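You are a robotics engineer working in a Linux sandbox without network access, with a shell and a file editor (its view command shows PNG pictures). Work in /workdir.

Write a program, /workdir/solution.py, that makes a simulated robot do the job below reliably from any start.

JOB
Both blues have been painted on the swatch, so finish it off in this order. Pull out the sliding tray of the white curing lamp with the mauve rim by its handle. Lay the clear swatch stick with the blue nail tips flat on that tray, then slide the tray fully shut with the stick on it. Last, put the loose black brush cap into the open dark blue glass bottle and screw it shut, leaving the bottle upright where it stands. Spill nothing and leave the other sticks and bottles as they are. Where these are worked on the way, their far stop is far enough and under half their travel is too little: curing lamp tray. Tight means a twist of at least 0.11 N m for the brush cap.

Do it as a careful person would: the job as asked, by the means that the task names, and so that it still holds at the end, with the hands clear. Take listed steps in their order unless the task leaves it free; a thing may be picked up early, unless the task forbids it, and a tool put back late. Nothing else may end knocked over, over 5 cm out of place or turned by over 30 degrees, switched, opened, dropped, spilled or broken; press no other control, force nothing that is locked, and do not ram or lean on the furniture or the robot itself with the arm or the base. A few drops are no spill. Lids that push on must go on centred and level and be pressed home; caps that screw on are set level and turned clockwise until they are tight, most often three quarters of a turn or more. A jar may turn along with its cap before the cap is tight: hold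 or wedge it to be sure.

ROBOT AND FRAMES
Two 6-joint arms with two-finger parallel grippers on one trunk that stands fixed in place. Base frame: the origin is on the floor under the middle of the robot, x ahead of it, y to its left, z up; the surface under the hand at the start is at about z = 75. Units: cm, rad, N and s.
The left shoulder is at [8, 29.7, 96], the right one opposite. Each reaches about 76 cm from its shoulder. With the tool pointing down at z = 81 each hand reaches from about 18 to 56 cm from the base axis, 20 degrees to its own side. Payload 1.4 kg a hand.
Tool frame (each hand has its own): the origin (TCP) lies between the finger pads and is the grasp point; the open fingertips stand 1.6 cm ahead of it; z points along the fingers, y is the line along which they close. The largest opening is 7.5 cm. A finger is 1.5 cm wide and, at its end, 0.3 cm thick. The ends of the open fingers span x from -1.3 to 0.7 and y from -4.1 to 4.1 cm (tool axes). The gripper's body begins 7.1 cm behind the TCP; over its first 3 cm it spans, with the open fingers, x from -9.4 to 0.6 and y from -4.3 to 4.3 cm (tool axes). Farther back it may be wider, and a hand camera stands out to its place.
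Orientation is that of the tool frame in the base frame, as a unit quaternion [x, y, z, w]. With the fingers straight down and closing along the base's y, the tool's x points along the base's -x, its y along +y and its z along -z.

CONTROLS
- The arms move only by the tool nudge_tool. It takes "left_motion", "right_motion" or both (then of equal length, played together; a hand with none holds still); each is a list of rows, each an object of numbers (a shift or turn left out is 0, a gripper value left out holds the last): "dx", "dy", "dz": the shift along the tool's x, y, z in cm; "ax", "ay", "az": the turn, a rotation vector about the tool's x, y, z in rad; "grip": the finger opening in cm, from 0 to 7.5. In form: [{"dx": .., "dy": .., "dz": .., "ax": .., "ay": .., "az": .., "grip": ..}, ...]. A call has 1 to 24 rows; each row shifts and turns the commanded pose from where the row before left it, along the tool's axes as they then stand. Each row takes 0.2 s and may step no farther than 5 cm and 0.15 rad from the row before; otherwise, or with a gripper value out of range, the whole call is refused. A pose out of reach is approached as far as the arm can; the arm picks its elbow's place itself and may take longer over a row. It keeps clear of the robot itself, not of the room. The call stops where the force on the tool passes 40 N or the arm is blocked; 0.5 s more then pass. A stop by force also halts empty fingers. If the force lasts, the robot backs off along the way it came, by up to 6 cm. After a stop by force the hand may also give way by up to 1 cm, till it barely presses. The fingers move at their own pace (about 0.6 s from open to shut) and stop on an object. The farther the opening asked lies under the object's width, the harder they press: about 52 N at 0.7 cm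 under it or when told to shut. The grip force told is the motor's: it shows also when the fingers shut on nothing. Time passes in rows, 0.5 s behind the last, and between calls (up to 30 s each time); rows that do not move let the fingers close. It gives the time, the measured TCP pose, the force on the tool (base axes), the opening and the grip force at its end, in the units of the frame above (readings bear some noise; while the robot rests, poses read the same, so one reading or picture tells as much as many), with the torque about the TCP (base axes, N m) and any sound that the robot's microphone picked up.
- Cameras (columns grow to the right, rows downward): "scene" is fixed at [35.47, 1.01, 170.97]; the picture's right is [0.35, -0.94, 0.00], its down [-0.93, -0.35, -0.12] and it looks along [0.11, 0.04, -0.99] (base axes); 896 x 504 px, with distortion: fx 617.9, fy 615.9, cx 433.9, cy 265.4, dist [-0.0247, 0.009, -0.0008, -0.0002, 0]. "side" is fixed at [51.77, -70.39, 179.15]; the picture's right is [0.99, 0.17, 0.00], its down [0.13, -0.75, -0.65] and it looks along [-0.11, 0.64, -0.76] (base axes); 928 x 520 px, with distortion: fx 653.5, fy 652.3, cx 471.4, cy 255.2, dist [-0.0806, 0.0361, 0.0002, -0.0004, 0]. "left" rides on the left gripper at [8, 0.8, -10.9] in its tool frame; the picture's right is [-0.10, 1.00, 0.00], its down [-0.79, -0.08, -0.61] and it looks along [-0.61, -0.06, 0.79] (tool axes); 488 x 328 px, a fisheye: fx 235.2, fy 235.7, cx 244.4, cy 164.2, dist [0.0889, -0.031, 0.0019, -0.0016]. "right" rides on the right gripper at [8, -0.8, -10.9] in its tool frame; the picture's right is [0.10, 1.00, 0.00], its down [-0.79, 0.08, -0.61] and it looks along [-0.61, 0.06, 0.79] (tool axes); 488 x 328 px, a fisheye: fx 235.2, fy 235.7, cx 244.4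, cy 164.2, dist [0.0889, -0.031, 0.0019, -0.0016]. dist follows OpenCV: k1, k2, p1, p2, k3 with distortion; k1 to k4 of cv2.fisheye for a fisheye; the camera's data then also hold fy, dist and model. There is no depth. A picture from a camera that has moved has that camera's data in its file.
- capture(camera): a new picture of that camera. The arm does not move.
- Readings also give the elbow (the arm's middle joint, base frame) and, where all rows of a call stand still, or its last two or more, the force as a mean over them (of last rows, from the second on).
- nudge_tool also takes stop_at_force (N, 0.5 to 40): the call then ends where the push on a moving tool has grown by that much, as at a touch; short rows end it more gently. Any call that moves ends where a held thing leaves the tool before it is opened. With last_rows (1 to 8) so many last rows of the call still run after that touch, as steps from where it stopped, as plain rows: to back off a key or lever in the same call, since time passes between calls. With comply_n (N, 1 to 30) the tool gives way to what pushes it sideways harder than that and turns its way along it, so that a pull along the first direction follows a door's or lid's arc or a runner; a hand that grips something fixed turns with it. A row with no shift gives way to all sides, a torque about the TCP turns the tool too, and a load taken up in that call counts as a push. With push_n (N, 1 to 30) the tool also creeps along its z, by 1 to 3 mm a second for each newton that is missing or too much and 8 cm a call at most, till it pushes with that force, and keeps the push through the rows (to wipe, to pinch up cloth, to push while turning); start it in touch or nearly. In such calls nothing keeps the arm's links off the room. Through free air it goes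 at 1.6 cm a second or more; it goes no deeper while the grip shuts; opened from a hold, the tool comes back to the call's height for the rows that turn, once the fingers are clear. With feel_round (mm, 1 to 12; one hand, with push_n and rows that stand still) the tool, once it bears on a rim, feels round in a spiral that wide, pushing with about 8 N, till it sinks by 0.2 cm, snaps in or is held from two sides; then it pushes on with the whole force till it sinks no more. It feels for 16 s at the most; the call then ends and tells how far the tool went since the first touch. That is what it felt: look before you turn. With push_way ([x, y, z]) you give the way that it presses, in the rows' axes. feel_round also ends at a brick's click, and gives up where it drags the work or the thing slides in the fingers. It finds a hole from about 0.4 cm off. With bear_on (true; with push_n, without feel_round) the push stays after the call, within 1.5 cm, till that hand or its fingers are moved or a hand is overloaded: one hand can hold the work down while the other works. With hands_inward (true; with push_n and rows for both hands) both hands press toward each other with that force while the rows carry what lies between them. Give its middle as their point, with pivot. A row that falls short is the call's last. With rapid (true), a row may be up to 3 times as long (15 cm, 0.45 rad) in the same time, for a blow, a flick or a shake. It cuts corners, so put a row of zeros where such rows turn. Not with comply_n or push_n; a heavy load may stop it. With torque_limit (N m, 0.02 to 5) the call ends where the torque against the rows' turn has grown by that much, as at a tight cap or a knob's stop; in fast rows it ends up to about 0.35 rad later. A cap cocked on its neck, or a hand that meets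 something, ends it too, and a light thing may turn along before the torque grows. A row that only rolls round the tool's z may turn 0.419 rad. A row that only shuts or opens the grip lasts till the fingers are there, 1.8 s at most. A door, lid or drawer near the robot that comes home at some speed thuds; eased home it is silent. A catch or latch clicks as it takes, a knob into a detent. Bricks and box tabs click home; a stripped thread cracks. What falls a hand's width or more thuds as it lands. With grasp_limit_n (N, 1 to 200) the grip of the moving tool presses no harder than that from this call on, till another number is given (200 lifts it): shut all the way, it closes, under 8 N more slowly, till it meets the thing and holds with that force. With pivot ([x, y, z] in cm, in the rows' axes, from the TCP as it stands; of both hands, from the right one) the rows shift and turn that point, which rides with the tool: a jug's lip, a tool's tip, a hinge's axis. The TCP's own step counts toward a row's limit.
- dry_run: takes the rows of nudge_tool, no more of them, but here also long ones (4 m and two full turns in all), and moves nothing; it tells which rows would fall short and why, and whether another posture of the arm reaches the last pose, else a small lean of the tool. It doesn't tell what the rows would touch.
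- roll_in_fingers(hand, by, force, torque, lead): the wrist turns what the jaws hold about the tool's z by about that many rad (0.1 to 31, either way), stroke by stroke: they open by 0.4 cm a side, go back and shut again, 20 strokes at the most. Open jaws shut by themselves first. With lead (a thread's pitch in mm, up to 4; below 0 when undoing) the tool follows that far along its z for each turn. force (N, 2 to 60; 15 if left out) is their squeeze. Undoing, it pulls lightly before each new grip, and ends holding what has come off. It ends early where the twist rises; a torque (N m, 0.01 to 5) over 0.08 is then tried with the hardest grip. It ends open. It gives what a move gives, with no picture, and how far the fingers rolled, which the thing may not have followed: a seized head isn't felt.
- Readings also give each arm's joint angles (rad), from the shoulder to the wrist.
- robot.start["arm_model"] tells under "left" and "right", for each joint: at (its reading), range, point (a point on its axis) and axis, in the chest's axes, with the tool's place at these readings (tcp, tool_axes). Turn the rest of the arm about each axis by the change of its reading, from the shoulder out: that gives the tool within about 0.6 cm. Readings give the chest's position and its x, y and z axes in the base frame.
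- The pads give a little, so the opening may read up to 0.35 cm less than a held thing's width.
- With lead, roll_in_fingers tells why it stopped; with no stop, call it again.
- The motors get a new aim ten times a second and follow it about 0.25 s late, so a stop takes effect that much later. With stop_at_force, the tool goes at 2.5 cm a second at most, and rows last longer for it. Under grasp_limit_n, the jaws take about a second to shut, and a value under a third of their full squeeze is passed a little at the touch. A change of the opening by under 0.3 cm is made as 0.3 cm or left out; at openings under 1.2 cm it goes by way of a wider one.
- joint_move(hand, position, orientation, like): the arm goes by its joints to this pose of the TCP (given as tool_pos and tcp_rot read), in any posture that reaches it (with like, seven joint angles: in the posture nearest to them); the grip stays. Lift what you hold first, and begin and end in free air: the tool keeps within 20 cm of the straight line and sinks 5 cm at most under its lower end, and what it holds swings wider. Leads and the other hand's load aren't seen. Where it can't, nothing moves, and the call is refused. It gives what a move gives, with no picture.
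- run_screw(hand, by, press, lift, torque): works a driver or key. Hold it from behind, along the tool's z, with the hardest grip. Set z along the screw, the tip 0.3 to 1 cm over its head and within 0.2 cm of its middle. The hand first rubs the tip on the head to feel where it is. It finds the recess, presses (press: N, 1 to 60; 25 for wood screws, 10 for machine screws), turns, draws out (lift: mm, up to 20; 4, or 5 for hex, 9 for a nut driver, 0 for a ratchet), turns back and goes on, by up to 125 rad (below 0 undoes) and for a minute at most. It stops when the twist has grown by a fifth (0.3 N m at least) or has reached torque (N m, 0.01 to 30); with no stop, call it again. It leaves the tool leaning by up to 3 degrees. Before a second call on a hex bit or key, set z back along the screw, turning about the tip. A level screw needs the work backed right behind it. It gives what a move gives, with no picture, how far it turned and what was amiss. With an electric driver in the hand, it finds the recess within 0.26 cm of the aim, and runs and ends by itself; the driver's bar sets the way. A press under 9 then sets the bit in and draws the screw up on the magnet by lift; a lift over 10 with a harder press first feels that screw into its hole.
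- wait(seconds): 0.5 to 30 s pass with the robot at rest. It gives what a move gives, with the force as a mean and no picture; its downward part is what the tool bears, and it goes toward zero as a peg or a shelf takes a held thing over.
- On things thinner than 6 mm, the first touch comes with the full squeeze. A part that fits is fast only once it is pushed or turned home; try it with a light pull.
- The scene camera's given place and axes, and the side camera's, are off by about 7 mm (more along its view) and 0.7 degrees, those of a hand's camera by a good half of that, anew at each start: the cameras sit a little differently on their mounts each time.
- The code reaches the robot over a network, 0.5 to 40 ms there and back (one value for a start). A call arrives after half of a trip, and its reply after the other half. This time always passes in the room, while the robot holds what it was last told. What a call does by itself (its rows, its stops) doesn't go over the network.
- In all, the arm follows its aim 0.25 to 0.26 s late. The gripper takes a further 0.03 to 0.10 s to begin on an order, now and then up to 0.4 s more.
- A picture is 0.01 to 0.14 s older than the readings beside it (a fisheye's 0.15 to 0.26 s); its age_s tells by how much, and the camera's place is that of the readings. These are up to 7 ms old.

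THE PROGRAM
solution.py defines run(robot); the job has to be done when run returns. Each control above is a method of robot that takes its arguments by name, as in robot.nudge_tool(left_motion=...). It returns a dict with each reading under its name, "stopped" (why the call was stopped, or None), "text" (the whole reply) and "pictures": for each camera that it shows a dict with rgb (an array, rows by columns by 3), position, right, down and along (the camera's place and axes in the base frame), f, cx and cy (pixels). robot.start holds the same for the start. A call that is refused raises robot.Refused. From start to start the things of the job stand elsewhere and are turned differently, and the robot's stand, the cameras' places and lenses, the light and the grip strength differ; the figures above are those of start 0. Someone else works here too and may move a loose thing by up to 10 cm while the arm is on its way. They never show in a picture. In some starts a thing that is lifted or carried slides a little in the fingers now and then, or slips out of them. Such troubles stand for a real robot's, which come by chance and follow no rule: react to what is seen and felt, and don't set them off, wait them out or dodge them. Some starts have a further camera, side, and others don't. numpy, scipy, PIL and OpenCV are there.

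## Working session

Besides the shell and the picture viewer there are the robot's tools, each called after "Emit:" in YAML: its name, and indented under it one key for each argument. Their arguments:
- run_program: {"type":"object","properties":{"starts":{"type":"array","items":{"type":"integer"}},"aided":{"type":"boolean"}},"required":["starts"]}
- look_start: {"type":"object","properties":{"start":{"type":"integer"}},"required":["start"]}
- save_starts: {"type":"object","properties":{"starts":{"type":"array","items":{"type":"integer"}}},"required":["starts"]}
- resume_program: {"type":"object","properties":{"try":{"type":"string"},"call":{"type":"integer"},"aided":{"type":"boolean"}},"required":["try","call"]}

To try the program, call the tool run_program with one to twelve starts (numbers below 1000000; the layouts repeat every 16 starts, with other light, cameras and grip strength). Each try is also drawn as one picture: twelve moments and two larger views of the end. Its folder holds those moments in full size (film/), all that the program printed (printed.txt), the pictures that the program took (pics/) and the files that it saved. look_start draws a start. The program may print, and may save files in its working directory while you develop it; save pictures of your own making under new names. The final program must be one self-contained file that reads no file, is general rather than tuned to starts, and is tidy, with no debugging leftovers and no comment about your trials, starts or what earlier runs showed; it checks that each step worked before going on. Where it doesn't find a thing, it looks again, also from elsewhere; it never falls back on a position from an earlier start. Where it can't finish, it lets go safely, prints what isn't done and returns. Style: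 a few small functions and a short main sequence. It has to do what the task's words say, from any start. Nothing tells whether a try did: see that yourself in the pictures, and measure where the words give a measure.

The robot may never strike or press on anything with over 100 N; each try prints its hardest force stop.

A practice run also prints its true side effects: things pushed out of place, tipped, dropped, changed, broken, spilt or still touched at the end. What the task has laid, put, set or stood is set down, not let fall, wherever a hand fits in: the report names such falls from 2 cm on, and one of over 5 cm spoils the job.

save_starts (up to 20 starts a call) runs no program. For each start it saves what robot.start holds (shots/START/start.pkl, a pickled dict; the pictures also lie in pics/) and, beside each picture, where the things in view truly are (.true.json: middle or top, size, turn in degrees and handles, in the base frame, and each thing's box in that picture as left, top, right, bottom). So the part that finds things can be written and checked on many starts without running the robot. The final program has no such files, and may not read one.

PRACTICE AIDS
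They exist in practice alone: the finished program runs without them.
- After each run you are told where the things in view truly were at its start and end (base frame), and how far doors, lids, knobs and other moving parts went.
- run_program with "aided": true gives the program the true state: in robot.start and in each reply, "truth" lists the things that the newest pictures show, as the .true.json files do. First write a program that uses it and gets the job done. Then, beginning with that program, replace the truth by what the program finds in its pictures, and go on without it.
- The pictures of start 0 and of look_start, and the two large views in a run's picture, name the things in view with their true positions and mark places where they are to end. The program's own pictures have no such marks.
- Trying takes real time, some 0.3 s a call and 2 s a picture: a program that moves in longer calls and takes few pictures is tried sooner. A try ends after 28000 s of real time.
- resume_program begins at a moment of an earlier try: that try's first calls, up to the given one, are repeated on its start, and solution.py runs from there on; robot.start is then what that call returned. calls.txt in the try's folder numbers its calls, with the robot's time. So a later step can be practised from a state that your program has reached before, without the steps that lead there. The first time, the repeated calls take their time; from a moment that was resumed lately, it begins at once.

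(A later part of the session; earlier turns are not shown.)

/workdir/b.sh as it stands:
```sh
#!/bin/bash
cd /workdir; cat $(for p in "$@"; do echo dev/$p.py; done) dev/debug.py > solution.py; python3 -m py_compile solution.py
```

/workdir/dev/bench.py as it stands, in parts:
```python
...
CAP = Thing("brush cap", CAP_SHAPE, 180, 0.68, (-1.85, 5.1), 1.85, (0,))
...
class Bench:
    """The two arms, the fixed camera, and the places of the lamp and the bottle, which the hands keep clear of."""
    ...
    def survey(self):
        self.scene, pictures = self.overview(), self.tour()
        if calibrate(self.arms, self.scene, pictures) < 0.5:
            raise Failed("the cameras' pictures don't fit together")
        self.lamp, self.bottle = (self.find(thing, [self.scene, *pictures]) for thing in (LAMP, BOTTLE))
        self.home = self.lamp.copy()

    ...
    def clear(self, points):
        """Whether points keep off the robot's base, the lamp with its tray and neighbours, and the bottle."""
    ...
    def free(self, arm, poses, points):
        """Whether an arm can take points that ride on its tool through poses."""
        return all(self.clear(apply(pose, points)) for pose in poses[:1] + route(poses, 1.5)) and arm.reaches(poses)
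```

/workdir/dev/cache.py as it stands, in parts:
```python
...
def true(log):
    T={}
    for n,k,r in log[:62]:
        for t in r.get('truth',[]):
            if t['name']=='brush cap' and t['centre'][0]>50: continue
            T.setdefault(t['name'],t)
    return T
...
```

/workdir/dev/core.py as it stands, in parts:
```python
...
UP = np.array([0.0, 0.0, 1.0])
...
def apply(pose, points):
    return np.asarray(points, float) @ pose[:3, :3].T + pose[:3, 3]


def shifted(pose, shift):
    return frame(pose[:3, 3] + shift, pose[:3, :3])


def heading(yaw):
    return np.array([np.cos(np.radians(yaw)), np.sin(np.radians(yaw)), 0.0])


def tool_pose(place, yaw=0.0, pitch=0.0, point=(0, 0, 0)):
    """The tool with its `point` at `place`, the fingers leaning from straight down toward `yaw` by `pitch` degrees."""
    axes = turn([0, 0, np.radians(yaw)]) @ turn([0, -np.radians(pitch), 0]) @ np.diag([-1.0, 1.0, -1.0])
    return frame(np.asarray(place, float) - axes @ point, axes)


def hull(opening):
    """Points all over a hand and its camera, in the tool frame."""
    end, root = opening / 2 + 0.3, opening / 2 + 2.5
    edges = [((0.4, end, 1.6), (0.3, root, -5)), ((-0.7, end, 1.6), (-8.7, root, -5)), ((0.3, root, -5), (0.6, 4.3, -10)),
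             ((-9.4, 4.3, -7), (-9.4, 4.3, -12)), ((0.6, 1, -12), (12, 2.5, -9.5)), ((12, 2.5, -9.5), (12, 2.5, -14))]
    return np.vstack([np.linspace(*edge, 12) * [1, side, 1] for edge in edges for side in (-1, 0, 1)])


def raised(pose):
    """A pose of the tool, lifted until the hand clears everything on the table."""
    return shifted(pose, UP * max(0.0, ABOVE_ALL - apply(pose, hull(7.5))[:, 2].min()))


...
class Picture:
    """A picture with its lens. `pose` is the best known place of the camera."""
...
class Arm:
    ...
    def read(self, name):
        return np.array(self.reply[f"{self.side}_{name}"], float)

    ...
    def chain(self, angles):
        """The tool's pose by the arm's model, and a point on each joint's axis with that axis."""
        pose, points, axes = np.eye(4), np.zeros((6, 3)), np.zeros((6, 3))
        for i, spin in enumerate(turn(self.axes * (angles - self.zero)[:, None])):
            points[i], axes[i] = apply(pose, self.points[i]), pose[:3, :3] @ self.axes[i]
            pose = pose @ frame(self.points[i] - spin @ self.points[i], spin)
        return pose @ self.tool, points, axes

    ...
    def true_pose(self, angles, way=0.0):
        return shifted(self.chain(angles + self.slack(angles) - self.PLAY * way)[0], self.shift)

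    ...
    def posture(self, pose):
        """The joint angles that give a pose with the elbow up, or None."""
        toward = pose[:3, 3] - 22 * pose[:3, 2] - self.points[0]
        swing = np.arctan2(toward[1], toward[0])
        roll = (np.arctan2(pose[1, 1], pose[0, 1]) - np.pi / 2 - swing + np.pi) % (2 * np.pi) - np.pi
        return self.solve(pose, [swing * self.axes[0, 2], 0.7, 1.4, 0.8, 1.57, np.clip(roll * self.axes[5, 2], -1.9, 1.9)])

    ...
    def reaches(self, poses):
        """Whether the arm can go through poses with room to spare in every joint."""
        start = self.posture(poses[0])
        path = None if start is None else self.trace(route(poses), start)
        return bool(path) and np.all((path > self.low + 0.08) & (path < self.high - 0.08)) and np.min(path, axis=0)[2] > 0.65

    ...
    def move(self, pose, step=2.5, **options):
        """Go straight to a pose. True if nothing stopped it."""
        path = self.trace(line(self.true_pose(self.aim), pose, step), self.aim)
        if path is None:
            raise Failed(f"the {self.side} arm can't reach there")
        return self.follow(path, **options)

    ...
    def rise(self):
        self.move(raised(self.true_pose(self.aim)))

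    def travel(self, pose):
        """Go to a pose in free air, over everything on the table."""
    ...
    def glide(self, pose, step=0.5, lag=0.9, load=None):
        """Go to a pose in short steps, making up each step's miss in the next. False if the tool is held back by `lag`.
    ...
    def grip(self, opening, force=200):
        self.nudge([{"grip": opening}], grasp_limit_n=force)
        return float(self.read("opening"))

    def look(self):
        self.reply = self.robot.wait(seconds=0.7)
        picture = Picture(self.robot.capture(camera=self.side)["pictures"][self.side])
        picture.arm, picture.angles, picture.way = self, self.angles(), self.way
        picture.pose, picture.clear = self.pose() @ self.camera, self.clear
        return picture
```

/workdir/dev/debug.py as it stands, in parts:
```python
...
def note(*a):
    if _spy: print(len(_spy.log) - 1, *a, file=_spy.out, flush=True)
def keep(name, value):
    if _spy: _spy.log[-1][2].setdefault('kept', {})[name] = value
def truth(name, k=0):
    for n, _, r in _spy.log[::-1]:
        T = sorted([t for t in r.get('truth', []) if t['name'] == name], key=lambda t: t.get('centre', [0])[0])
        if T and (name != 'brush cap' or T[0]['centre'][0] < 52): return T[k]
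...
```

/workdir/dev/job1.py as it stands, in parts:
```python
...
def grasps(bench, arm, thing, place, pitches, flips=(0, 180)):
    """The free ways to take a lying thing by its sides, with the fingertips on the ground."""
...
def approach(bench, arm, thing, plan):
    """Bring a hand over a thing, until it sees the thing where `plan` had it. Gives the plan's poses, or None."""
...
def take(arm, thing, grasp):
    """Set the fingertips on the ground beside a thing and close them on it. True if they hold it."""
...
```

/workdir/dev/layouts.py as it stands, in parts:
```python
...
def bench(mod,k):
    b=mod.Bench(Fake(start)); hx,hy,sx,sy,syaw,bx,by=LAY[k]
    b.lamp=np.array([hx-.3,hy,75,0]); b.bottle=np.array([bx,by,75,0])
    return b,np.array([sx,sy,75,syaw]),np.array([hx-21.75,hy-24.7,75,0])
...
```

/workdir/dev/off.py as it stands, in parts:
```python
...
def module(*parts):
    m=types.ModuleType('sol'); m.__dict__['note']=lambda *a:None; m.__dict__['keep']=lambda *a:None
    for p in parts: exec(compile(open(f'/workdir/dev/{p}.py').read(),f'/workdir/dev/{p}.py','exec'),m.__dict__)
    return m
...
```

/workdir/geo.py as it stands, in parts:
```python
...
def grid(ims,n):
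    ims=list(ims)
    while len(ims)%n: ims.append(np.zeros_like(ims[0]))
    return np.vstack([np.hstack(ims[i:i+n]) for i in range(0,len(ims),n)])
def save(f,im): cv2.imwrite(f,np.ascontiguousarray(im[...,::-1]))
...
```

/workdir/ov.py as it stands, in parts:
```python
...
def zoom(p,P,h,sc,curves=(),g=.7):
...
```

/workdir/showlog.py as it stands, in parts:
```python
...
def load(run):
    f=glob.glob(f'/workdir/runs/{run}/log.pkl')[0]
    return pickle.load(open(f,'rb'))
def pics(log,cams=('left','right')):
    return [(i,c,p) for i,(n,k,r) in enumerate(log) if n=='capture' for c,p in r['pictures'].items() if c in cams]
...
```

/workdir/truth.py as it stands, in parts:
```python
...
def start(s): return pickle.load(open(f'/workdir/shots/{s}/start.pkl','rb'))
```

```bash
cd /workdir; cat dev/layouts.py dev/off.py dev/cache.py showlog.py ov.py geo.py; ls runs | tail -20
```

```text
import sys,time; sys.path.insert(0,'/workdir')
from dev.off import *
from showlog import load
LAY=[(61.8,14.5,45.8,19.4,-151,46.3,1.4),(61.8,4.5,30.8,6.5,-102,32,-10.4),(61.8,9.5,32.1,6.1,-165,43.3,-6.2),(61.8,14.5,35.1,25.3,-42,39.4,-16.6),(61.8,9.5,34,10.5,149,31.8,-7.5),(61.8,4.5,28.2,13.2,93,31.5,-14.3),(61.8,14.5,35.9,24.7,13,39.3,-1.8),(61.8,9.5,38.2,20.4,-88,36.6,-9.5),(56.8,9.5,25.8,4,-41,32.8,-10.2),(56.8,9.5,23.9,11.5,34,35.9,-10.5),(61.8,4.5,47,8.5,-5,38.9,-9.5),(56.8,4.5,38.9,11,16,30.9,-24.7),(61.8,9.5,46.4,11.6,104,35.9,-4.1),(61.8,9.5,44.6,18.4,121,37.5,-18.3),(61.8,9.5,27.3,14.4,125,40.8,-3.5),(56.8,9.5,39.5,5.4,152,42.4,-20.7)]
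start=load('014_start0')[0][2]
def bench(mod,k):
    b=mod.Bench(Fake(start)); hx,hy,sx,sy,syaw,bx,by=LAY[k]
    b.lamp=np.array([hx-.3,hy,75,0]); b.bottle=np.array([bx,by,75,0])
    return b,np.array([sx,sy,75,syaw]),np.array([hx-21.75,hy-24.7,75,0])
def yp(T): return '%.0f/%.0f'%(np.degrees(np.arctan2(-T[0,1],T[1,1])),np.degrees(np.arctan2(-T[2,0],-T[2,2])))
import sys,pickle,types,glob; sys.path.insert(0,'/workdir')
import numpy as np
np.set_printoptions(precision=2,suppress=True,linewidth=170)
def module(*parts):
    m=types.ModuleType('sol'); m.__dict__['note']=lambda *a:None; m.__dict__['keep']=lambda *a:None
    for p in parts: exec(compile(open(f'/workdir/dev/{p}.py').read(),f'/workdir/dev/{p}.py','exec'),m.__dict__)
    return m
class Fake:
    def __init__(s,start): s.start=start
import sys; sys.path.insert(0,'/workdir')
from recal import *
import os
def cached(run,mod,force=False):
    log,arms,scene,shots,P=rebuild(run,mod); f=f'/tmp/cal_{run}.pkl'
    if force or not os.path.exists(f):
        keep=[]; mod.note=lambda *a:keep.append(a); ok=mod.calibrate(arms,scene,shots); e=np.concatenate(keep[-1][1:]); mod.note=lambda *a:None
        print(run,ok,(e**2).sum(),'\n',e[:15],'\n',e[15:30],e[30:])
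        pickle.dump((e,scene.pose,[shots[0].clear,shots[6].clear]),open(f,'wb'))
    e,scene.pose,clear=pickle.load(open(f,'rb'))
    for k,a in enumerate(arms): a.assume(e[15*k:15*k+15]*a.SPREAD); a.clear=clear[k]
    repose(P,scene)
    for p in P.values():
        if hasattr(p,'arm'): p.clear=p.arm.clear
    return log,arms,scene,shots,P
RUNS=['011_start21','011_start28','011_start3','011_start17']+['010_start2','010_start3','010_start8','010_start11','010_start21','010_start28','008_start1','009_start0','015_start0','015_start9']
def true(log):
    T={}
    for n,k,r in log[:62]:
        for t in r.get('truth',[]):
            if t['name']=='brush cap' and t['centre'][0]>50: continue
            T.setdefault(t['name'],t)
    return T
if __name__=='__main__':
    mod=module('core','calib')
    for r in RUNS[int(sys.argv[1])::2]: cached(r,mod,True)
import sys,pickle,glob
from geo import *
def load(run):
    f=glob.glob(f'/workdir/runs/{run}/log.pkl')[0]
    return pickle.load(open(f,'rb'))
def pics(log,cams=('left','right')):
    return [(i,c,p) for i,(n,k,r) in enumerate(log) if n=='capture' for c,p in r['pictures'].items() if c in cams]
def label(im,t):
    im=im.copy(); cv2.putText(im,str(t),(5,20),0,.6,(255,255,0),2); return im
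if __name__=='__main__':
    log=load(sys.argv[1]); cams=sys.argv[2].split(','); sc=float(sys.argv[3]); n=int(sys.argv[4])
    P=pics(log,cams)
    if len(sys.argv)>5: P=eval('P['+sys.argv[5]+']')
    sz=P[0][2]['rgb'].shape
    save('/tmp/a.png',grid([label(cv2.resize(p['rgb'],(int(sz[1]*sc),int(sz[0]*sc)),interpolation=cv2.INTER_CUBIC),f'{i} {c}') for i,c,p in P],n))
from showlog import *
from dev.off import *
m=module('core')
def pic(log,i):
    r=log[i][2]; c=list(r['pictures'])[0]; p=m.Picture(r['pictures'][c])
    if 'kept' in r and 'pose' in r['kept']: p.pose=r['kept']['pose']; p.tool=r['kept']['tool']
    p.truth=r.get('truth'); return p
def zoom(p,P,h,sc,curves=(),g=.7):
    c=p.project(np.array(P,float)); M=np.array([[sc,0,h*sc-c[0]*sc],[0,sc,h*sc-c[1]*sc]])
    im=gamma(cv2.warpAffine(p.rgb,M,(int(2*h*sc),int(2*h*sc)),flags=cv2.INTER_CUBIC),g)
    for C in curves:
        uv=(p.project(np.array(C,float))-c+h)*sc
        if len(uv)==1: cv2.circle(im,tuple(np.int32(uv[0]*16)),40,(255,0,0),1,cv2.LINE_AA,4)
        else: cv2.polylines(im,[np.int32(uv*16)],False,(0,255,0),1,cv2.LINE_AA,4)
    return im
import numpy as np,cv2
def project(pic,P):
    P=np.atleast_2d(np.asarray(P,float))
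    R=np.array([pic['right'],pic['down'],pic['along']])
    c=(P-pic['position'])@R.T
    x,y=c[:,0]/c[:,2],c[:,1]/c[:,2]
    d=pic['dist']
    if pic['model']=='fisheye':
        r=np.hypot(c[:,0],c[:,1])+1e-12; th=np.arctan2(r,c[:,2]); t2=th*th
        td=th*(1+d[0]*t2+d[1]*t2**2+d[2]*t2**3+d[3]*t2**4)
        x,y=c[:,0]/r*td,c[:,1]/r*td
    else:
        r2=x*x+y*y; k=1+d[0]*r2+d[1]*r2**2+d[4]*r2**3
        x,y=x*k+2*d[2]*x*y+d[3]*(r2+2*x*x), y*k+d[2]*(r2+2*y*y)+2*d[3]*x*y
    return np.stack([pic['f']*x+pic['cx'],pic['fy']*y+pic['cy']],1)
def crop(pic,P,h,scale):
    u,v=project(pic,P)[0]
    M=np.array([[scale,0,h*scale-u*scale],[0,scale,h*scale-v*scale]])
    return cv2.warpAffine(pic['rgb'],M,(int(2*h*scale),int(2*h*scale)),flags=cv2.INTER_CUBIC)
def gamma(im,g=0.6): return (255*(im/255.)**g).astype(np.uint8)
def grid(ims,n):
    ims=list(ims)
    while len(ims)%n: ims.append(np.zeros_like(ims[0]))
    return np.vstack([np.hstack(ims[i:i+n]) for i in range(0,len(ims),n)])
def save(f,im): cv2.imwrite(f,np.ascontiguousarray(im[...,::-1]))
def ortho(pic,x0,x1,y0,y1,res,z=75.05):
    xs=np.arange(x1,x0,-res); ys=np.arange(y1,y0,-res)
    X,Y=np.meshgrid(xs,ys,indexing='ij'); P=np.stack([X,Y,np.full_like(X,z)],-1).reshape(-1,3)
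    uv=project(pic,P).reshape(len(xs),len(ys),2).astype(np.float32)
    return cv2.remap(pic['rgb'],uv[...,0],uv[...,1],cv2.INTER_CUBIC)
def rays(pic,uv):
    uv=np.asarray(uv,np.float64).reshape(-1,1,2); K=np.array([[pic['f'],0,pic['cx']],[0,pic['fy'],pic['cy']],[0,0,1]]); d=np.array(pic['dist'],float)
    if pic['model']=='fisheye':
        xy=(uv[:,0]-K[:2,2])/np.diag(K)[:2]; td=np.linalg.norm(xy,axis=1)+1e-9
        T=np.linspace(0,1.5,600); D=T*(1+d[0]*T**2+d[1]*T**4+d[2]*T**6+d[3]*T**8); D=np.maximum.accumulate(D)
        th=np.interp(td,D,T); c=np.c_[xy/td[:,None]*np.sin(th)[:,None],np.cos(th)]
    else:
        c=np.c_[cv2.undistortPoints(uv,K,d)[:,0],np.ones(len(uv))]; c/=np.linalg.norm(c,axis=1)[:,None]
    return c@np.array([pic['right'],pic['down'],pic['along']])
def hit(pic,uv,z):
    r=rays(pic,uv); t=(z-pic['position'][2])/np.minimum(r[:,2],-1e-3)
    return pic['position']+r*t[:,None]
012_start11
013_start0
013_start11
014_start0
014_start11
015_start0
015_start9
016_start0
016_start9
017_start0
017_start9
018_start0
019_start0
020_start0
020_start9
021_start0
022_start0
022_start37
022_start42
022_start9
```

View /workdir/start0/pics/000_scene.png

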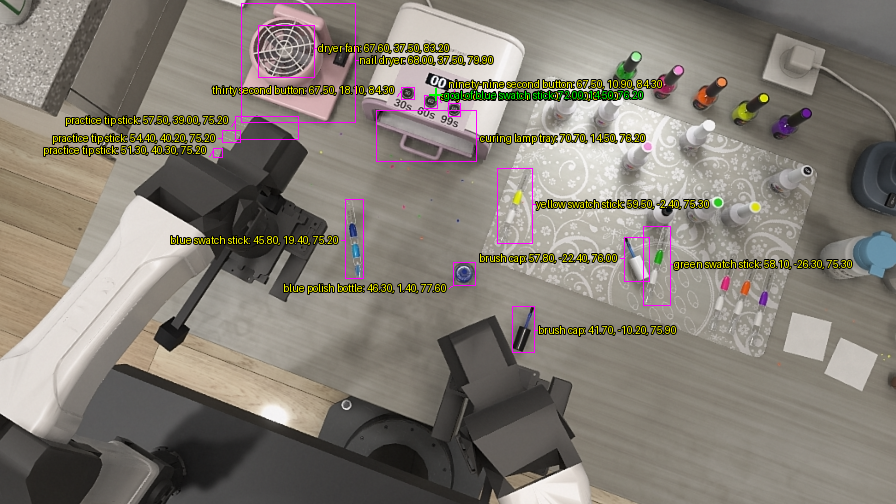

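```bash
cd /workdir; cat > dev/views.py <<'EOF'
import sys; sys.path.insert(0,'/workdir')
from dev.layouts import *
from scipy.spatial.distance import cdist
m=module('core','calib','see','bench','job1')
BR=np.array([-4.42,0,4.41])
def arm_points(arm,T):
    q=arm.posture(T); pose,pts,axes=arm.chain(q)
    return np.vstack([m.apply(T,m.hull(7.5)),np.linspace(pts[2],pts[3],8),np.linspace(pts[3],pts[4],4),np.linspace(pts[4],m.apply(T,[-4.4,0,-10]),5)])
for k in range(16):
    b,_,cap=bench(m,k); neck=b.bottle[:3]+[0,0,5.2]
    g=next(m.grasps(b,b.right,m.CAP,cap,(40,36,32),(0,)),None)
    ys=[y for y in (-70,-80,-60,-90,-50,-100,-110,140,130,150) if b.free(b.right,[m.tool_pose(neck+h*m.UP,y,-50,BR) for h in (5,-4.6)],m.hull(3.5))]
    R=m.tool_pose(neck+m.UP,ys[0],-50,BR); RP=arm_points(b.right,R)
    out=[]
    pic=m.Picture(start['pictures']['left'])
    for bear in range(-150,11,15):
        best=None
        for d in (16,18,20,22,24,27):
            for side in (0,-20,20,-35,35):
                for pitch in (30,15):
                    T=m.tool_pose([0,0,0],bear+side,pitch); T=m.shifted(T,neck+11*m.UP-d*m.heading(bear)-(T@b.left.camera)[:3,3])
                    P=m.apply(T,m.hull(7.5))
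                    if cdist(P,RP).min()<5 or not b.free(b.left,[m.shifted(T,m.UP),T],m.hull(7.5)): continue
                    if cdist(arm_points(b.left,T)[216:],RP).min()<10: continue
                    best=f'{bear}:{d}/{side}/{pitch}'; break
                if best: break
            if best: break
        if best: out.append(best)
    print(k,b.bottle[:2],g is not None and yp(g),ys,'\n    ',*out,flush=True)
EOF
time python3 dev/views.py
```

```text
Traceback (most recent call last):
  File "/workdir/dev/views.py", line 13, in <module>
    R=m.tool_pose(neck+m.UP,ys[0],-50,BR); RP=arm_points(b.right,R)
                            ~~^^^
IndexError: list index out of range

real	0m1.778s
user	0m0.780s
sys	0m0.214s
```

```bash
cd /workdir; python3 - <<'EOF'
from ov import *
from dev.cache import *
log=load('010_start2')
P=pics(log)
ims=[]
for run in ['010_start2','010_start3','010_start8','010_start11','010_start21','010_start28']:
    log=load(run); P=pics(log); T=true(log)
    i,c,_=P[-1]; p=pic(log,i)
    B=np.array(T['blue polish bottle']['centre'])
    ims.append(zoom(p,B+[0,0,1],50,3))
    if run=='010_start2': print(T['blue polish bottle'],T['brush cap'])
save('/tmp/a.png',grid(ims,3))
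EOF
```

```text
{'name': 'blue polish bottle', 'centre': [43.3, -6.2, 77.6], 'size': [3.3, 3.3, 5.2], 'yaw': 44.0, 'tilt': 0, 'foot_top_z': [75.0, 80.2]} {'name': 'brush cap', 'centre': [41.7, -15.2, 75.9], 'size': [1.9, 1.9, 7.0], 'yaw': -90.0, 'tilt': 91, 'foot_top_z': [74.7, 77.1]}
```

```bash
cd /workdir; cat > dev/ins.py <<'EOF'
import sys; sys.path.insert(0,'/workdir')
from dev.layouts import *
m=module('core','calib','see','bench','job1')
BR=np.array([-4.42,0,4.41])
for k in (0,2,6,14,15,11,4):
    b,_,cap=bench(m,k); neck=b.bottle[:3]+[0,0,5.2]
    print(k,b.bottle[:2])
    for p in (-50,):
      for y in list(range(-120,-39,10))+list(range(100,171,10)):
        poses=[m.tool_pose(neck+h*m.UP,y,p,BR) for h in (3,-4.6)]
        q=b.right.posture(poses[0]); q1=b.right.posture(poses[1])
        if q is None and q1 is None: continue
        print('  ',y,all(b.clear(m.apply(T,m.hull(3.5))) for T in poses),b.right.reaches(poses),q,q1)
print(b.right.low,b.right.high)
EOF
python3 dev/ins.py
```

```text
0 [46.3  1.4]
   -80 False True [0.35 0.81 1.41 0.71 0.71 1.83] [0.35 0.97 1.46 0.51 0.71 1.83]
   -70 False True [0.34 1.   1.06 1.09 0.7  1.56] [0.34 1.13 1.12 0.9  0.7  1.56]
   -60 False False None [0.35 1.4  0.56 1.38 0.71 1.3 ]
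   140 False True [ 0.98  1.15  0.76  1.35  2.44 -1.4 ] [ 0.98  1.26  0.85  1.15  2.44 -1.4 ]
   150 False True [ 0.98  0.91  1.22  0.93  2.44 -1.67] [ 0.98  1.05  1.27  0.73  2.44 -1.67]
   160 False False [ 0.97  0.75  1.52  0.57  2.41 -1.95] [ 0.97  0.91  1.57  0.36  2.41 -1.95]
2 [43.3 -6.2]
   -90 False True [0.2  0.55 1.88 0.47 0.72 1.88] [0.2  0.74 1.92 0.23 0.72 1.88]
   -80 False True [0.2  0.68 1.64 0.79 0.7  1.6 ] [0.2  0.85 1.69 0.57 0.7  1.6 ]
   -70 False True [0.2  0.84 1.36 1.11 0.71 1.34] [0.2  0.99 1.41 0.91 0.71 1.34]
   -60 False True [0.21 1.02 1.04 1.43 0.75 1.11] [0.21 1.15 1.1  1.24 0.75 1.11]
   120 False False None [ 0.91  1.25  0.9   1.42  2.36 -1.  ]
   130 False True [ 0.93  0.92  1.21  1.28  2.41 -1.22] [ 0.93  1.06  1.26  1.08  2.41 -1.22]
   140 False True [ 0.94  0.76  1.5   0.96  2.44 -1.47] [ 0.94  0.92  1.55  0.75  2.44 -1.47]
   150 False True [ 0.94  0.61  1.76  0.63  2.44 -1.74] [ 0.94  0.79  1.81  0.4   2.44 -1.74]
6 [39.3 -1.8]
   -80 False True [0.33 0.56 1.85 0.54 0.71 1.81] [0.33 0.75 1.9  0.3  0.71 1.81]
   -70 False True [0.33 0.7  1.61 0.86 0.7  1.53] [0.33 0.87 1.66 0.64 0.7  1.53]
   -60 False True [0.33 0.85 1.33 1.17 0.72 1.28] [0.33 1.   1.38 0.97 0.72 1.28]
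   -50 False False None [0.35 1.16 1.07 1.3  0.77 1.06]
   130 False False None [ 1.06  1.17  1.05  1.31  2.37 -1.04]
   140 False True [ 1.07  0.86  1.32  1.19  2.42 -1.27] [ 1.07  1.01  1.37  0.99  2.42 -1.27]
   150 False True [ 1.08  0.7   1.6   0.87  2.44 -1.52] [ 1.08  0.87  1.64  0.66  2.44 -1.52]
   160 False True [ 1.08  0.57  1.84  0.55  2.43 -1.8 ] [ 1.08  0.76  1.89  0.32  2.43 -1.8 ]
14 [40.8 -3.5]
   -80 False True [0.28 0.6  1.78 0.63 0.7  1.73] [0.28 0.79 1.83 0.4  0.7  1.73]
   -70 False True [0.28 0.75 1.52 0.95 0.7  1.46] [0.28 0.91 1.57 0.74 0.7  1.46]
   -60 False True [0.29 0.91 1.24 1.27 0.73 1.21] [0.29 1.05 1.29 1.07 0.73 1.21]
   -50 False False None [0.3  1.22 0.95 1.4  0.78 1.  ]
   130 False True [ 1.01  0.99  1.09  1.41  2.39 -1.11] [ 1.01  1.12  1.14  1.22  2.39 -1.11]
   140 False True [ 1.02  0.82  1.4   1.1   2.43 -1.34] [ 1.02  0.97  1.45  0.9   2.43 -1.34]
   150 False True [ 1.03  0.66  1.67  0.78  2.44 -1.6 ] [ 1.03  0.84  1.72  0.56  2.44 -1.6 ]
   160 False True [ 1.02  0.53  1.9   0.46  2.42 -1.88] [ 1.02  0.73  1.95  0.22  2.42 -1.88]
15 [ 42.4 -20.7]
   -110 False True [-0.19  0.35  2.18  0.41  0.71  1.82] [-0.19  0.59  2.23  0.12  0.71  1.82]
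   -100 False True [-0.19  0.48  1.98  0.7   0.7   1.54] [-0.19  0.69  2.02  0.44  0.7   1.54]
   -90 False True [-0.18  0.62  1.76  0.98  0.72  1.29] [-0.18  0.8   1.8   0.75  0.72  1.29]
   -80 False True [-0.16  0.75  1.53  1.23  0.76  1.07] [-0.16  0.92  1.58  1.02  0.76  1.07]
   -70 False False [-0.14  0.89  1.3   1.46  0.83  0.88] [-0.14  1.04  1.35  1.27  0.83  0.88]
   100 False True [ 0.64  0.87  1.33  1.43  2.32 -0.9 ] [ 0.64  1.02  1.38  1.24  2.32 -0.9 ]
   110 False True [ 0.67  0.73  1.56  1.2   2.39 -1.09] [ 0.67  0.9   1.61  0.99  2.39 -1.09]
   120 False True [ 0.69  0.6   1.79  0.94  2.43 -1.32] [ 0.69  0.78  1.83  0.71  2.43 -1.32]
   130 False True [ 0.69  0.47  2.    0.66  2.45 -1.58] [ 0.69  0.68  2.05  0.4   2.45 -1.58]
   140 False True [ 0.68  0.34  2.21  0.37  2.42 -1.86] [ 0.68  0.58  2.26  0.07  2.42 -1.86]
11 [ 30.9 -24.7]
   -120 False True [-0.47 -0.03  2.66  0.45  0.7   1.65] [-0.47  0.37  2.73 -0.02  0.7   1.65]
   -110 False True [-0.47  0.13  2.49  0.66  0.7   1.39] [-0.47  0.45  2.55  0.28  0.7   1.39]
   -100 False True [-0.44  0.26  2.33  0.86  0.74  1.16] [-0.44  0.54  2.38  0.53  0.74  1.16]
   -90 False True [-0.41  0.38  2.18  1.03  0.79  0.98] [-0.41  0.62  2.22  0.74  0.79  0.98]
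   -80 False True [-0.36  0.48  2.03  1.18  0.85  0.82] [-0.36  0.7   2.07  0.92  0.85  0.82]
   -70 False True [-0.31  0.58  1.89  1.31  0.92  0.69] [-0.31  0.78  1.93  1.07  0.92  0.69]
   -60 False True [-0.26  0.66  1.76  1.42  0.99  0.58] [-0.26  0.85  1.79  1.2   0.99  0.58]
   -50 False False None [-0.2   0.91  1.67  1.32  1.07  0.48]
   -40 False False None [-0.13  0.97  1.55  1.41  1.15  0.39]
   100 False True [ 0.76  0.52  1.97  1.23  2.26 -0.77] [ 0.76  0.73  2.01  0.99  2.26 -0.77]
   110 False True [ 0.81  0.42  2.12  1.09  2.33 -0.91] [ 0.81  0.66  2.16  0.82  2.33 -0.91]
   120 False True [ 0.85  0.31  2.27  0.93  2.38 -1.08] [ 0.85  0.57  2.32  0.62  2.38 -1.08]
   130 False True [ 0.88  0.18  2.42  0.75  2.43 -1.29] [ 0.88  0.48  2.48  0.39  2.43 -1.29]
   140 False True [ 0.89  0.03  2.59  0.54  2.44 -1.54] [ 0.89  0.4   2.66  0.11  2.44 -1.54]
   150 False True [ 0.88 -0.14  2.75  0.33  2.43 -1.82] [ 0.88  0.33  2.84 -0.22  2.43 -1.82]
4 [31.8 -7.5]
   -90 False False [0.24 0.19 2.42 0.24 0.73 1.94] [ 0.24  0.49  2.48 -0.11  0.73  1.94]
   -80 False True [0.23 0.32 2.23 0.52 0.7  1.66] [0.23 0.57 2.29 0.22 0.7  1.66]
   -70 False True [0.23 0.45 2.03 0.79 0.7  1.39] [0.23 0.66 2.08 0.53 0.7  1.39]
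   -60 False True [0.25 0.58 1.84 1.04 0.74 1.16] [0.25 0.77 1.88 0.81 0.74 1.16]
   -50 False True [0.27 0.7  1.64 1.26 0.8  0.96] [0.27 0.88 1.68 1.04 0.8  0.96]
   -40 False False [0.31 0.82 1.44 1.45 0.87 0.79] [0.31 0.98 1.48 1.25 0.87 0.79]
   110 False False None [ 1.08  1.11  1.23  1.47  2.18 -0.63]
   120 False False None [ 1.12  1.    1.44  1.29  2.26 -0.76]
   130 False True [ 1.15  0.73  1.6   1.3   2.33 -0.92] [ 1.15  0.9   1.64  1.09  2.33 -0.92]
   140 False True [ 1.18  0.6   1.79  1.09  2.39 -1.11] [ 1.18  0.79  1.84  0.86  2.39 -1.11]
   150 False True [ 1.2   0.48  1.99  0.85  2.43 -1.34] [ 1.2   0.69  2.04  0.59  2.43 -1.34]
   160 False True [ 1.21  0.34  2.19  0.58  2.44 -1.6 ] [ 1.21  0.59  2.24  0.29  2.44 -1.6 ]
   170 False True [ 1.2   0.22  2.38  0.3   2.42 -1.88] [ 1.2   0.5   2.44 -0.04  2.42 -1.88]
[-2.52 -1.48  0.4  -1.48  0.09 -2.  ] [2.96 2.   2.99 1.48 3.05 2.  ]
```

View /tmp/a.png

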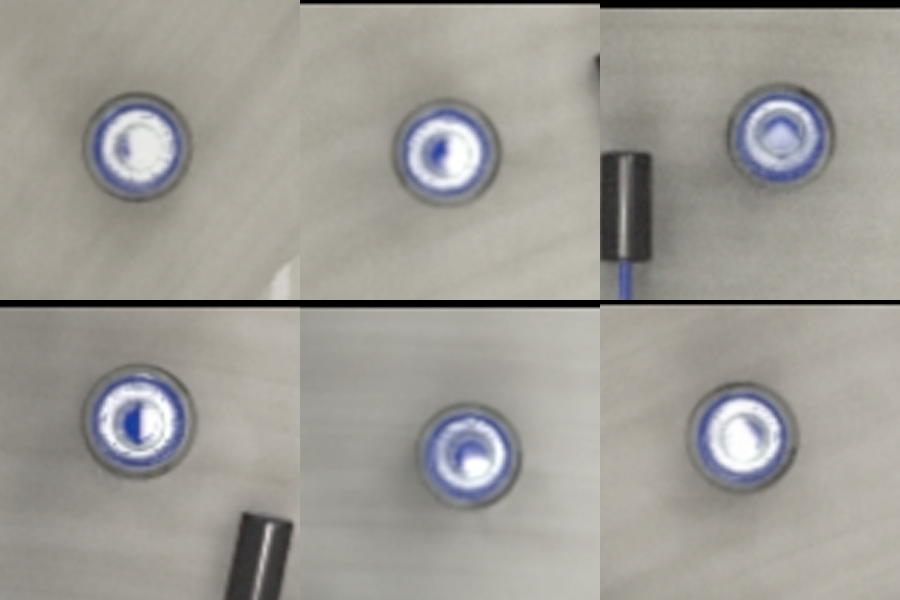

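```bash
cd /workdir; sed -i 's/if b.free(b.right,\[m.tool_pose(neck+h\*m.UP,y,-50,BR) for h in (5,-4.6)\],m.hull(3.5))/if b.right.reaches([m.tool_pose(neck+h*m.UP,y,-50,BR) for h in (3,-4.6)])/' dev/views.py; time python3 dev/views.py
```

```text
0 [46.3  1.4] -0/40 [-70, -80, 140, 150] 
     -120:27/0/15 -105:22/-20/30 -90:20/-35/30 -75:20/-35/30 -60:22/0/30 -45:20/35/30 -30:22/35/30 -15:22/35/30 0:22/35/30
1 [ 32.  -10.4] -0/40 [-70, -80, -60, -90, -50, 140, 130, 150] 
     -135:27/0/30 -120:20/-35/15 -105:20/-35/30 -90:22/-20/30 -75:22/0/30
2 [43.3 -6.2] -0/40 [-70, -80, -60, -90, 140, 130, 150] 
     -120:24/0/30 -105:18/-35/30 -90:20/-35/30 -75:20/-35/30 -60:22/0/30 -45:20/35/30 -30:22/35/30
3 [ 39.4 -16.6] -0/40 [-70, -80, -90, -100, 140, 130, 150] 
     -120:27/-20/15 -105:20/-35/30 -90:20/-35/30 -75:20/-35/30 -60:22/0/30 -45:20/35/30
4 [31.8 -7.5] -0/40 [-70, -80, -60, -50, 140, 130, 150] 
     -135:27/0/30 -120:24/0/30 -105:20/-35/30 -90:22/-20/30 -75:22/0/30
5 [ 31.5 -14.3] -0/40 [-70, -80, -60, -90, -50, -100, 140, 130, 150] 
     -135:27/0/30 -120:20/-35/15 -105:20/-35/30 -90:22/-20/30 -75:22/0/30
6 [39.3 -1.8] -0/40 [-70, -80, -60, 140, 150] 
     -120:24/0/30 -105:20/-35/15 -90:20/-35/30 -75:20/-35/30 -60:22/0/30 -45:20/35/30
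7 [36.6 -9.5] -0/32 [-70, -80, -60, -90, 140, 130, 150] 
     -135:27/0/15 -120:24/0/30 -105:20/-35/30 -90:20/-35/30 -75:20/-35/30 -60:22/0/30
8 [ 32.8 -10.2] False [-70, -80, -60, -90, -50, 140, 130, 150] 
     -135:27/0/30 -120:24/0/30 -105:20/-35/30 -90:22/-20/30 -75:22/0/30
9 [ 35.9 -10.5] False [-70, -80, -60, -90, -50, 140, 130, 150] 
     -135:27/0/15 -120:24/0/30 -105:20/-35/30 -90:20/-35/30 -75:20/-35/30 -60:22/0/30
10 [38.9 -9.5] -0/40 [-70, -80, -60, -90, 140, 130, 150] 
     -120:24/0/30 -105:20/-35/30 -90:20/-35/30 -75:20/-35/30 -60:22/0/30 -45:20/35/30
11 [ 30.9 -24.7] False [-70, -80, -60, -90, -100, -110, 140, 130, 150] 
     -120:20/-35/30 -105:20/-35/30 -90:22/-20/30 -75:22/0/30
12 [35.9 -4.1] -0/40 [-70, -80, -60, -50, 140, 130, 150] 
     -135:27/0/15 -120:24/0/30 -105:20/-35/30 -90:20/-35/30 -75:20/-35/30 -60:22/0/30
13 [ 37.5 -18.3] False [-70, -80, -60, -90, -100, -110, 140, 130, 150] 
     -120:20/-35/15 -105:20/-35/30 -90:20/-35/30 -75:20/-35/30 -60:22/0/30
14 [40.8 -3.5] -0/40 [-70, -80, -60, 140, 130, 150] 
     -120:24/0/30 -105:20/-35/15 -90:20/-35/30 -75:20/-35/30 -60:22/0/30 -45:20/35/30
15 [ 42.4 -20.7] False [-80, -90, -100, -110, 140, 130] 
     -105:22/-20/30 -90:20/-35/30 -75:22/0/30 -60:20/35/30 -45:22/35/30
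real	0m9.248s
user	0m9.046s
sys	0m0.094s
```

```bash
cd /workdir
cat > dev/e9.py <<'EOF'

BR=np.array([-4.42,0,4.41])
def side_view(bench,neck,bearing,avoid):
    arm=bench.left
    for back,side,pitch in product((20,22,24,27),(0,-20,20,-35,35),(30,15)):
        pose=tool_pose([0,0,0],bearing+side,pitch); pose=shifted(pose,neck+11*UP-back*heading(bearing)-(pose@arm.camera)[:3,3])
        if np.linalg.norm(apply(pose,hull(7.5))[:,None]-avoid,axis=-1).min()>5 and bench.free(arm,[raised(pose),pose],hull(7.5)): return pose
def tr(tag):
    c,b=truth('brush cap'),truth('blue polish bottle')
    note(tag,c,b)
def run(robot):
    b=Bench(robot); b.survey(); r=b.right
    poses=approach(b,r,CAP,lambda place:next(([g] for g in grasps(b,r,CAP,place,(40,),(0,))),None))
    take(r,CAP,poses[0]); r.grip(0,30); note('grip',r.read('opening'),r.read('grasp_force'))
    r.rise(); r.look(); tr('lifted')
    neck=b.bottle[:3]+5.2*UP
    yaw=next(y for y in (-70,-80,-90) if r.reaches([tool_pose(neck+h*UP,y,-50,BR) for h in (3,-4.6)]))
    over=tool_pose(neck+1.2*UP,yaw,-50,BR)
    r.travel(shifted(over,1.5*UP)); r.glide(over); r.look(); tr('over')
    for bearing in (-45,-75,-120):
        pose=side_view(b,neck,bearing,apply(over,hull(2)))
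        if pose is None: continue
        b.left.travel(pose); b.left.look(); keep('tip',apply(r.pose(),BR)); keep('neck',neck); keep('right',r.pose()); tr('view')
    for h in (0,-1,-2.5,-4,-4.6):
        ok=r.glide(tool_pose(neck+h*UP,yaw,-50,BR),0.4); b.left.look(); keep('tip',apply(r.pose(),BR)); keep('neck',neck); tr(f'down {h} {ok}')
    r.grip(3.5); b.left.look(); keep('neck',neck); tr('released'); r.move(shifted(r.true_pose(r.aim),3*UP)); r.rise(); b.left.look(); keep('neck',neck); tr('clear')
EOF
./b.sh core calib see bench job1 e9
```

```text
(no output)
```

Emit:
run_program:
  starts: [2,1]
  aided: true

```text
start 2: the program ran to its end; ended at 206 s after 124 calls; force stops 0; side effects: none; picture: runs/023_start2/film.png
truly, at the start (base frame, cm): curing lamp tray middle [70.7, 9.5, 76.2], slid to 0.0 (shut 0.0, open 12.5); blue swatch stick middle [32.1, 6.1, 75.2], turned -165.0 degrees; blue polish bottle middle [43.3, -6.2, 77.6], turned 44.0 degrees; brush cap middle [41.7, -15.2, 75.9], turned -90.0 degrees; yellow swatch stick middle [59.5, -7.4, 75.3], turned 179.0 degrees; practice tip stick middle [51.3, 35.3, 75.2], turned -90.0 degrees; brush cap middle [57.8, -27.4, 76.0], turned -47.0 degrees; practice tip stick middle [54.4, 35.2, 75.2], turned -92.0 degrees; green swatch stick middle [58.1, -31.3, 75.3], turned -177.0 degrees; practice tip stick middle [57.5, 34.0, 75.2], turned -89.0 degrees; ninety-nine second button middle [67.5, 5.9, 84.3], slid to -0.0 (shut 0.0, open 0.2); sixty second button middle [67.5, 9.5, 84.3], slid to -0.0 (shut 0.0, open 0.2); blue gel bottle middle [65.4, -28.9, 77.7], turned -4.0 degrees; spray bottle middle [61.6, 72.0, 100.5], turned -160.0 degrees; flowered work mat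 middle [65.8, -28.0, 75.1], turned -90.0 degrees; thirty second button middle [67.5, 13.1, 84.3], slid to -0.0 (shut 0.0, open 0.2)
truly, at the end (base frame, cm): curing lamp tray middle [70.7, 9.5, 76.2], slid to 0.0 (shut 0.0, open 12.5); blue swatch stick middle [32.1, 6.1, 75.2], turned -165.0 degrees; curing lamp bed top [72.0, 9.5, 76.2], turned -90.0 degrees; blue polish bottle middle [43.3, -6.2, 77.6], turned 44.0 degrees; practice tip stick middle [51.3, 35.3, 75.2], turned -90.0 degrees; practice tip stick middle [54.4, 35.2, 75.2], turned -92.0 degrees; brush cap middle [41.7, -15.2, 75.9], turned -90.0 degrees; pink swatch stick middle [57.8, -42.2, 75.3], turned -179.0 degrees; orange swatch stick middle [58.2, -45.3, 75.3], turned 178.0 degrees; purple swatch stick middle [57.6, -48.5, 75.3], turned -178.0 degrees; brush cap middle [57.8, -27.4, 76.0], turned -47.0 degrees; practice tip stick middle [57.5, 34.0, 75.2], turned -89.0 degrees; green swatch stick middle [58.1, -31.3, 75.3], turned -177.0 degrees; lint-free wipe middle [55.6, -56.6, 75.0], its own corners [[52.2, -53.7, 75.0], [52.8, -59.9, 75.0], [59.0, -59.5, 75.0], [58.4, -53.3, 75.0]], 100% lying open; lint-free wipe middle [53.9, -64.1, 75.0], its own corners [[51.1, -60.6, 75.0], [50.5, -66.8, 75.1], [56.7, -67.6, 75.0], [57.3, -61.4, 75.1]], 100% lying open; dryer fan middle [67.6, 32.5, 83.2], turned to -0.0 degrees (shut 0.0, open 360.0)
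truly, parts that move: curing lamp tray slides from 0 (shut) to 125 (open) mm: 0 at the start, 0 to 0 on the way, 0 at the end; ninety-nine second button slides from 0 (shut) to 2 (open) mm: -0 at the start, -0 to -0 on the way, -0 at the end; sixty second button slides from 0 (shut) to 2 (open) mm: -0 at the start, -0 to -0 on the way, -0 at the end; thirty second button slides from 0 (shut) to 2 (open) mm: -0 at the start, -0 to -0 on the way, -0 at the end; dryer fan turns from 0 (shut) to 360 (open) degrees: -0 at the start, -0 to -0 on the way, -0 at the end; dryer switch turns from -12 (shut) to 12 (open) degrees: -12 at the start, -12 to -12 on the way, -12 at the end
Traceback (most recent call last):
  File "solution.py", line 908, in run
    try: _run(_spy)
         ~~~~^^^^^^
  File "solution.py", line 856, in run
    poses=approach(b,r,CAP,lambda place:next(([g] for g in grasps(b,r,CAP,place,(40,),(0,))),None))
  File "solution.py", line 684, in approach
    raise Failed(f"the {thing.name} doesn't show the same place twice")
<run_path>.Failed: the brush cap doesn't show the same place twice

start 1: the program ran to its end; ended at 274 s after 167 calls; force stops 0; side effects: none; picture: runs/023_start1/film.png
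truly, at the start (base frame, cm): curing lamp tray middle [70.7, 4.5, 76.2], slid to 0.0 (shut 0.0, open 12.5); blue swatch stick middle [30.8, 6.5, 75.2], turned -102.0 degrees; curing lamp bed top [72.0, 4.5, 76.2], turned -90.0 degrees; blue polish bottle middle [32.0, -10.4, 77.6], turned -91.0 degrees; brush cap middle [41.7, -20.2, 75.9], turned -90.0 degrees; practice tip stick middle [51.3, 30.3, 75.2], turned -90.0 degrees; practice tip stick middle [54.4, 30.2, 75.2], turned -92.0 degrees; thirty second button middle [67.5, 8.1, 84.3], slid to -0.0 (shut 0.0, open 0.2); sixty second button middle [67.5, 4.5, 84.3], slid to -0.0 (shut 0.0, open 0.2); practice tip stick middle [57.5, 29.0, 75.2], turned -89.0 degrees; yellow swatch stick middle [59.5, -12.4, 75.3], turned 179.0 degrees; ninety-nine second button middle [67.5, 0.9, 84.3], slid to -0.0 (shut 0.0, open 0.2); brush cap middle [57.8, -32.4, 76.0], turned -47.0 degrees; dryer fan middle [67.6, 27.5, 83.2], turned to -0.0 degrees (shut 0.0, open 360.0); green swatch stick middle [58.1, -36.3, 75.3], turned -177.0 degrees; nail dryer middle [68.0, 27.5, 79.9], turned -90.0 degrees
truly, at the end (base frame, cm): curing lamp tray middle [70.7, 4.5, 76.2], slid to 0.0 (shut 0.0, open 12.5); blue swatch stick middle [30.8, 6.5, 75.2], turned -102.0 degrees; curing lamp bed top [72.0, 4.5, 76.2], turned -90.0 degrees; blue polish bottle middle [32.0, -10.4, 77.6], turned -91.0 degrees; brush cap middle [31.0, -6.4, 75.9], turned 146.0 degrees; yellow swatch stick middle [59.5, -12.4, 75.3], turned 179.0 degrees; ninety-nine second button middle [67.5, 0.9, 84.3], slid to -0.0 (shut 0.0, open 0.2); sixty second button middle [67.5, 4.5, 84.3], slid to -0.0 (shut 0.0, open 0.2); thirty second button middle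 [67.5, 8.1, 84.3], slid to -0.0 (shut 0.0, open 0.2); practice tip stick middle [51.3, 30.3, 75.2], turned -90.0 degrees; brush cap middle [57.8, -32.4, 76.0], turned -47.0 degrees; practice tip stick middle [54.4, 30.2, 75.2], turned -92.0 degrees; practice tip stick middle [57.5, 29.0, 75.2], turned -89.0 degrees; green swatch stick middle [58.1, -36.3, 75.3], turned -177.0 degrees; gel curing lamp middle [73.0, 4.5, 79.6], turned -90.0 degrees; blue gel bottle middle [65.4, -33.9, 77.7], turned -4.0 degrees
truly, parts that move: curing lamp tray slides from 0 (shut) to 125 (open) mm: 0 at the start, 0 to 0 on the way, 0 at the end; thirty second button slides from 0 (shut) to 2 (open) mm: -0 at the start, -0 to -0 on the way, -0 at the end; sixty second button slides from 0 (shut) to 2 (open) mm: -0 at the start, -0 to -0 on the way, -0 at the end; ninety-nine second button slides from 0 (shut) to 2 (open) mm: -0 at the start, -0 to -0 on the way, -0 at the end; dryer fan turns from 0 (shut) to 360 (open) degrees: -0 at the start, -0 to -0 on the way, -0 at the end; dryer switch turns from -12 (shut) to 12 (open) degrees: -12 at the start, -12 to -12 on the way, -12 at the end
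```

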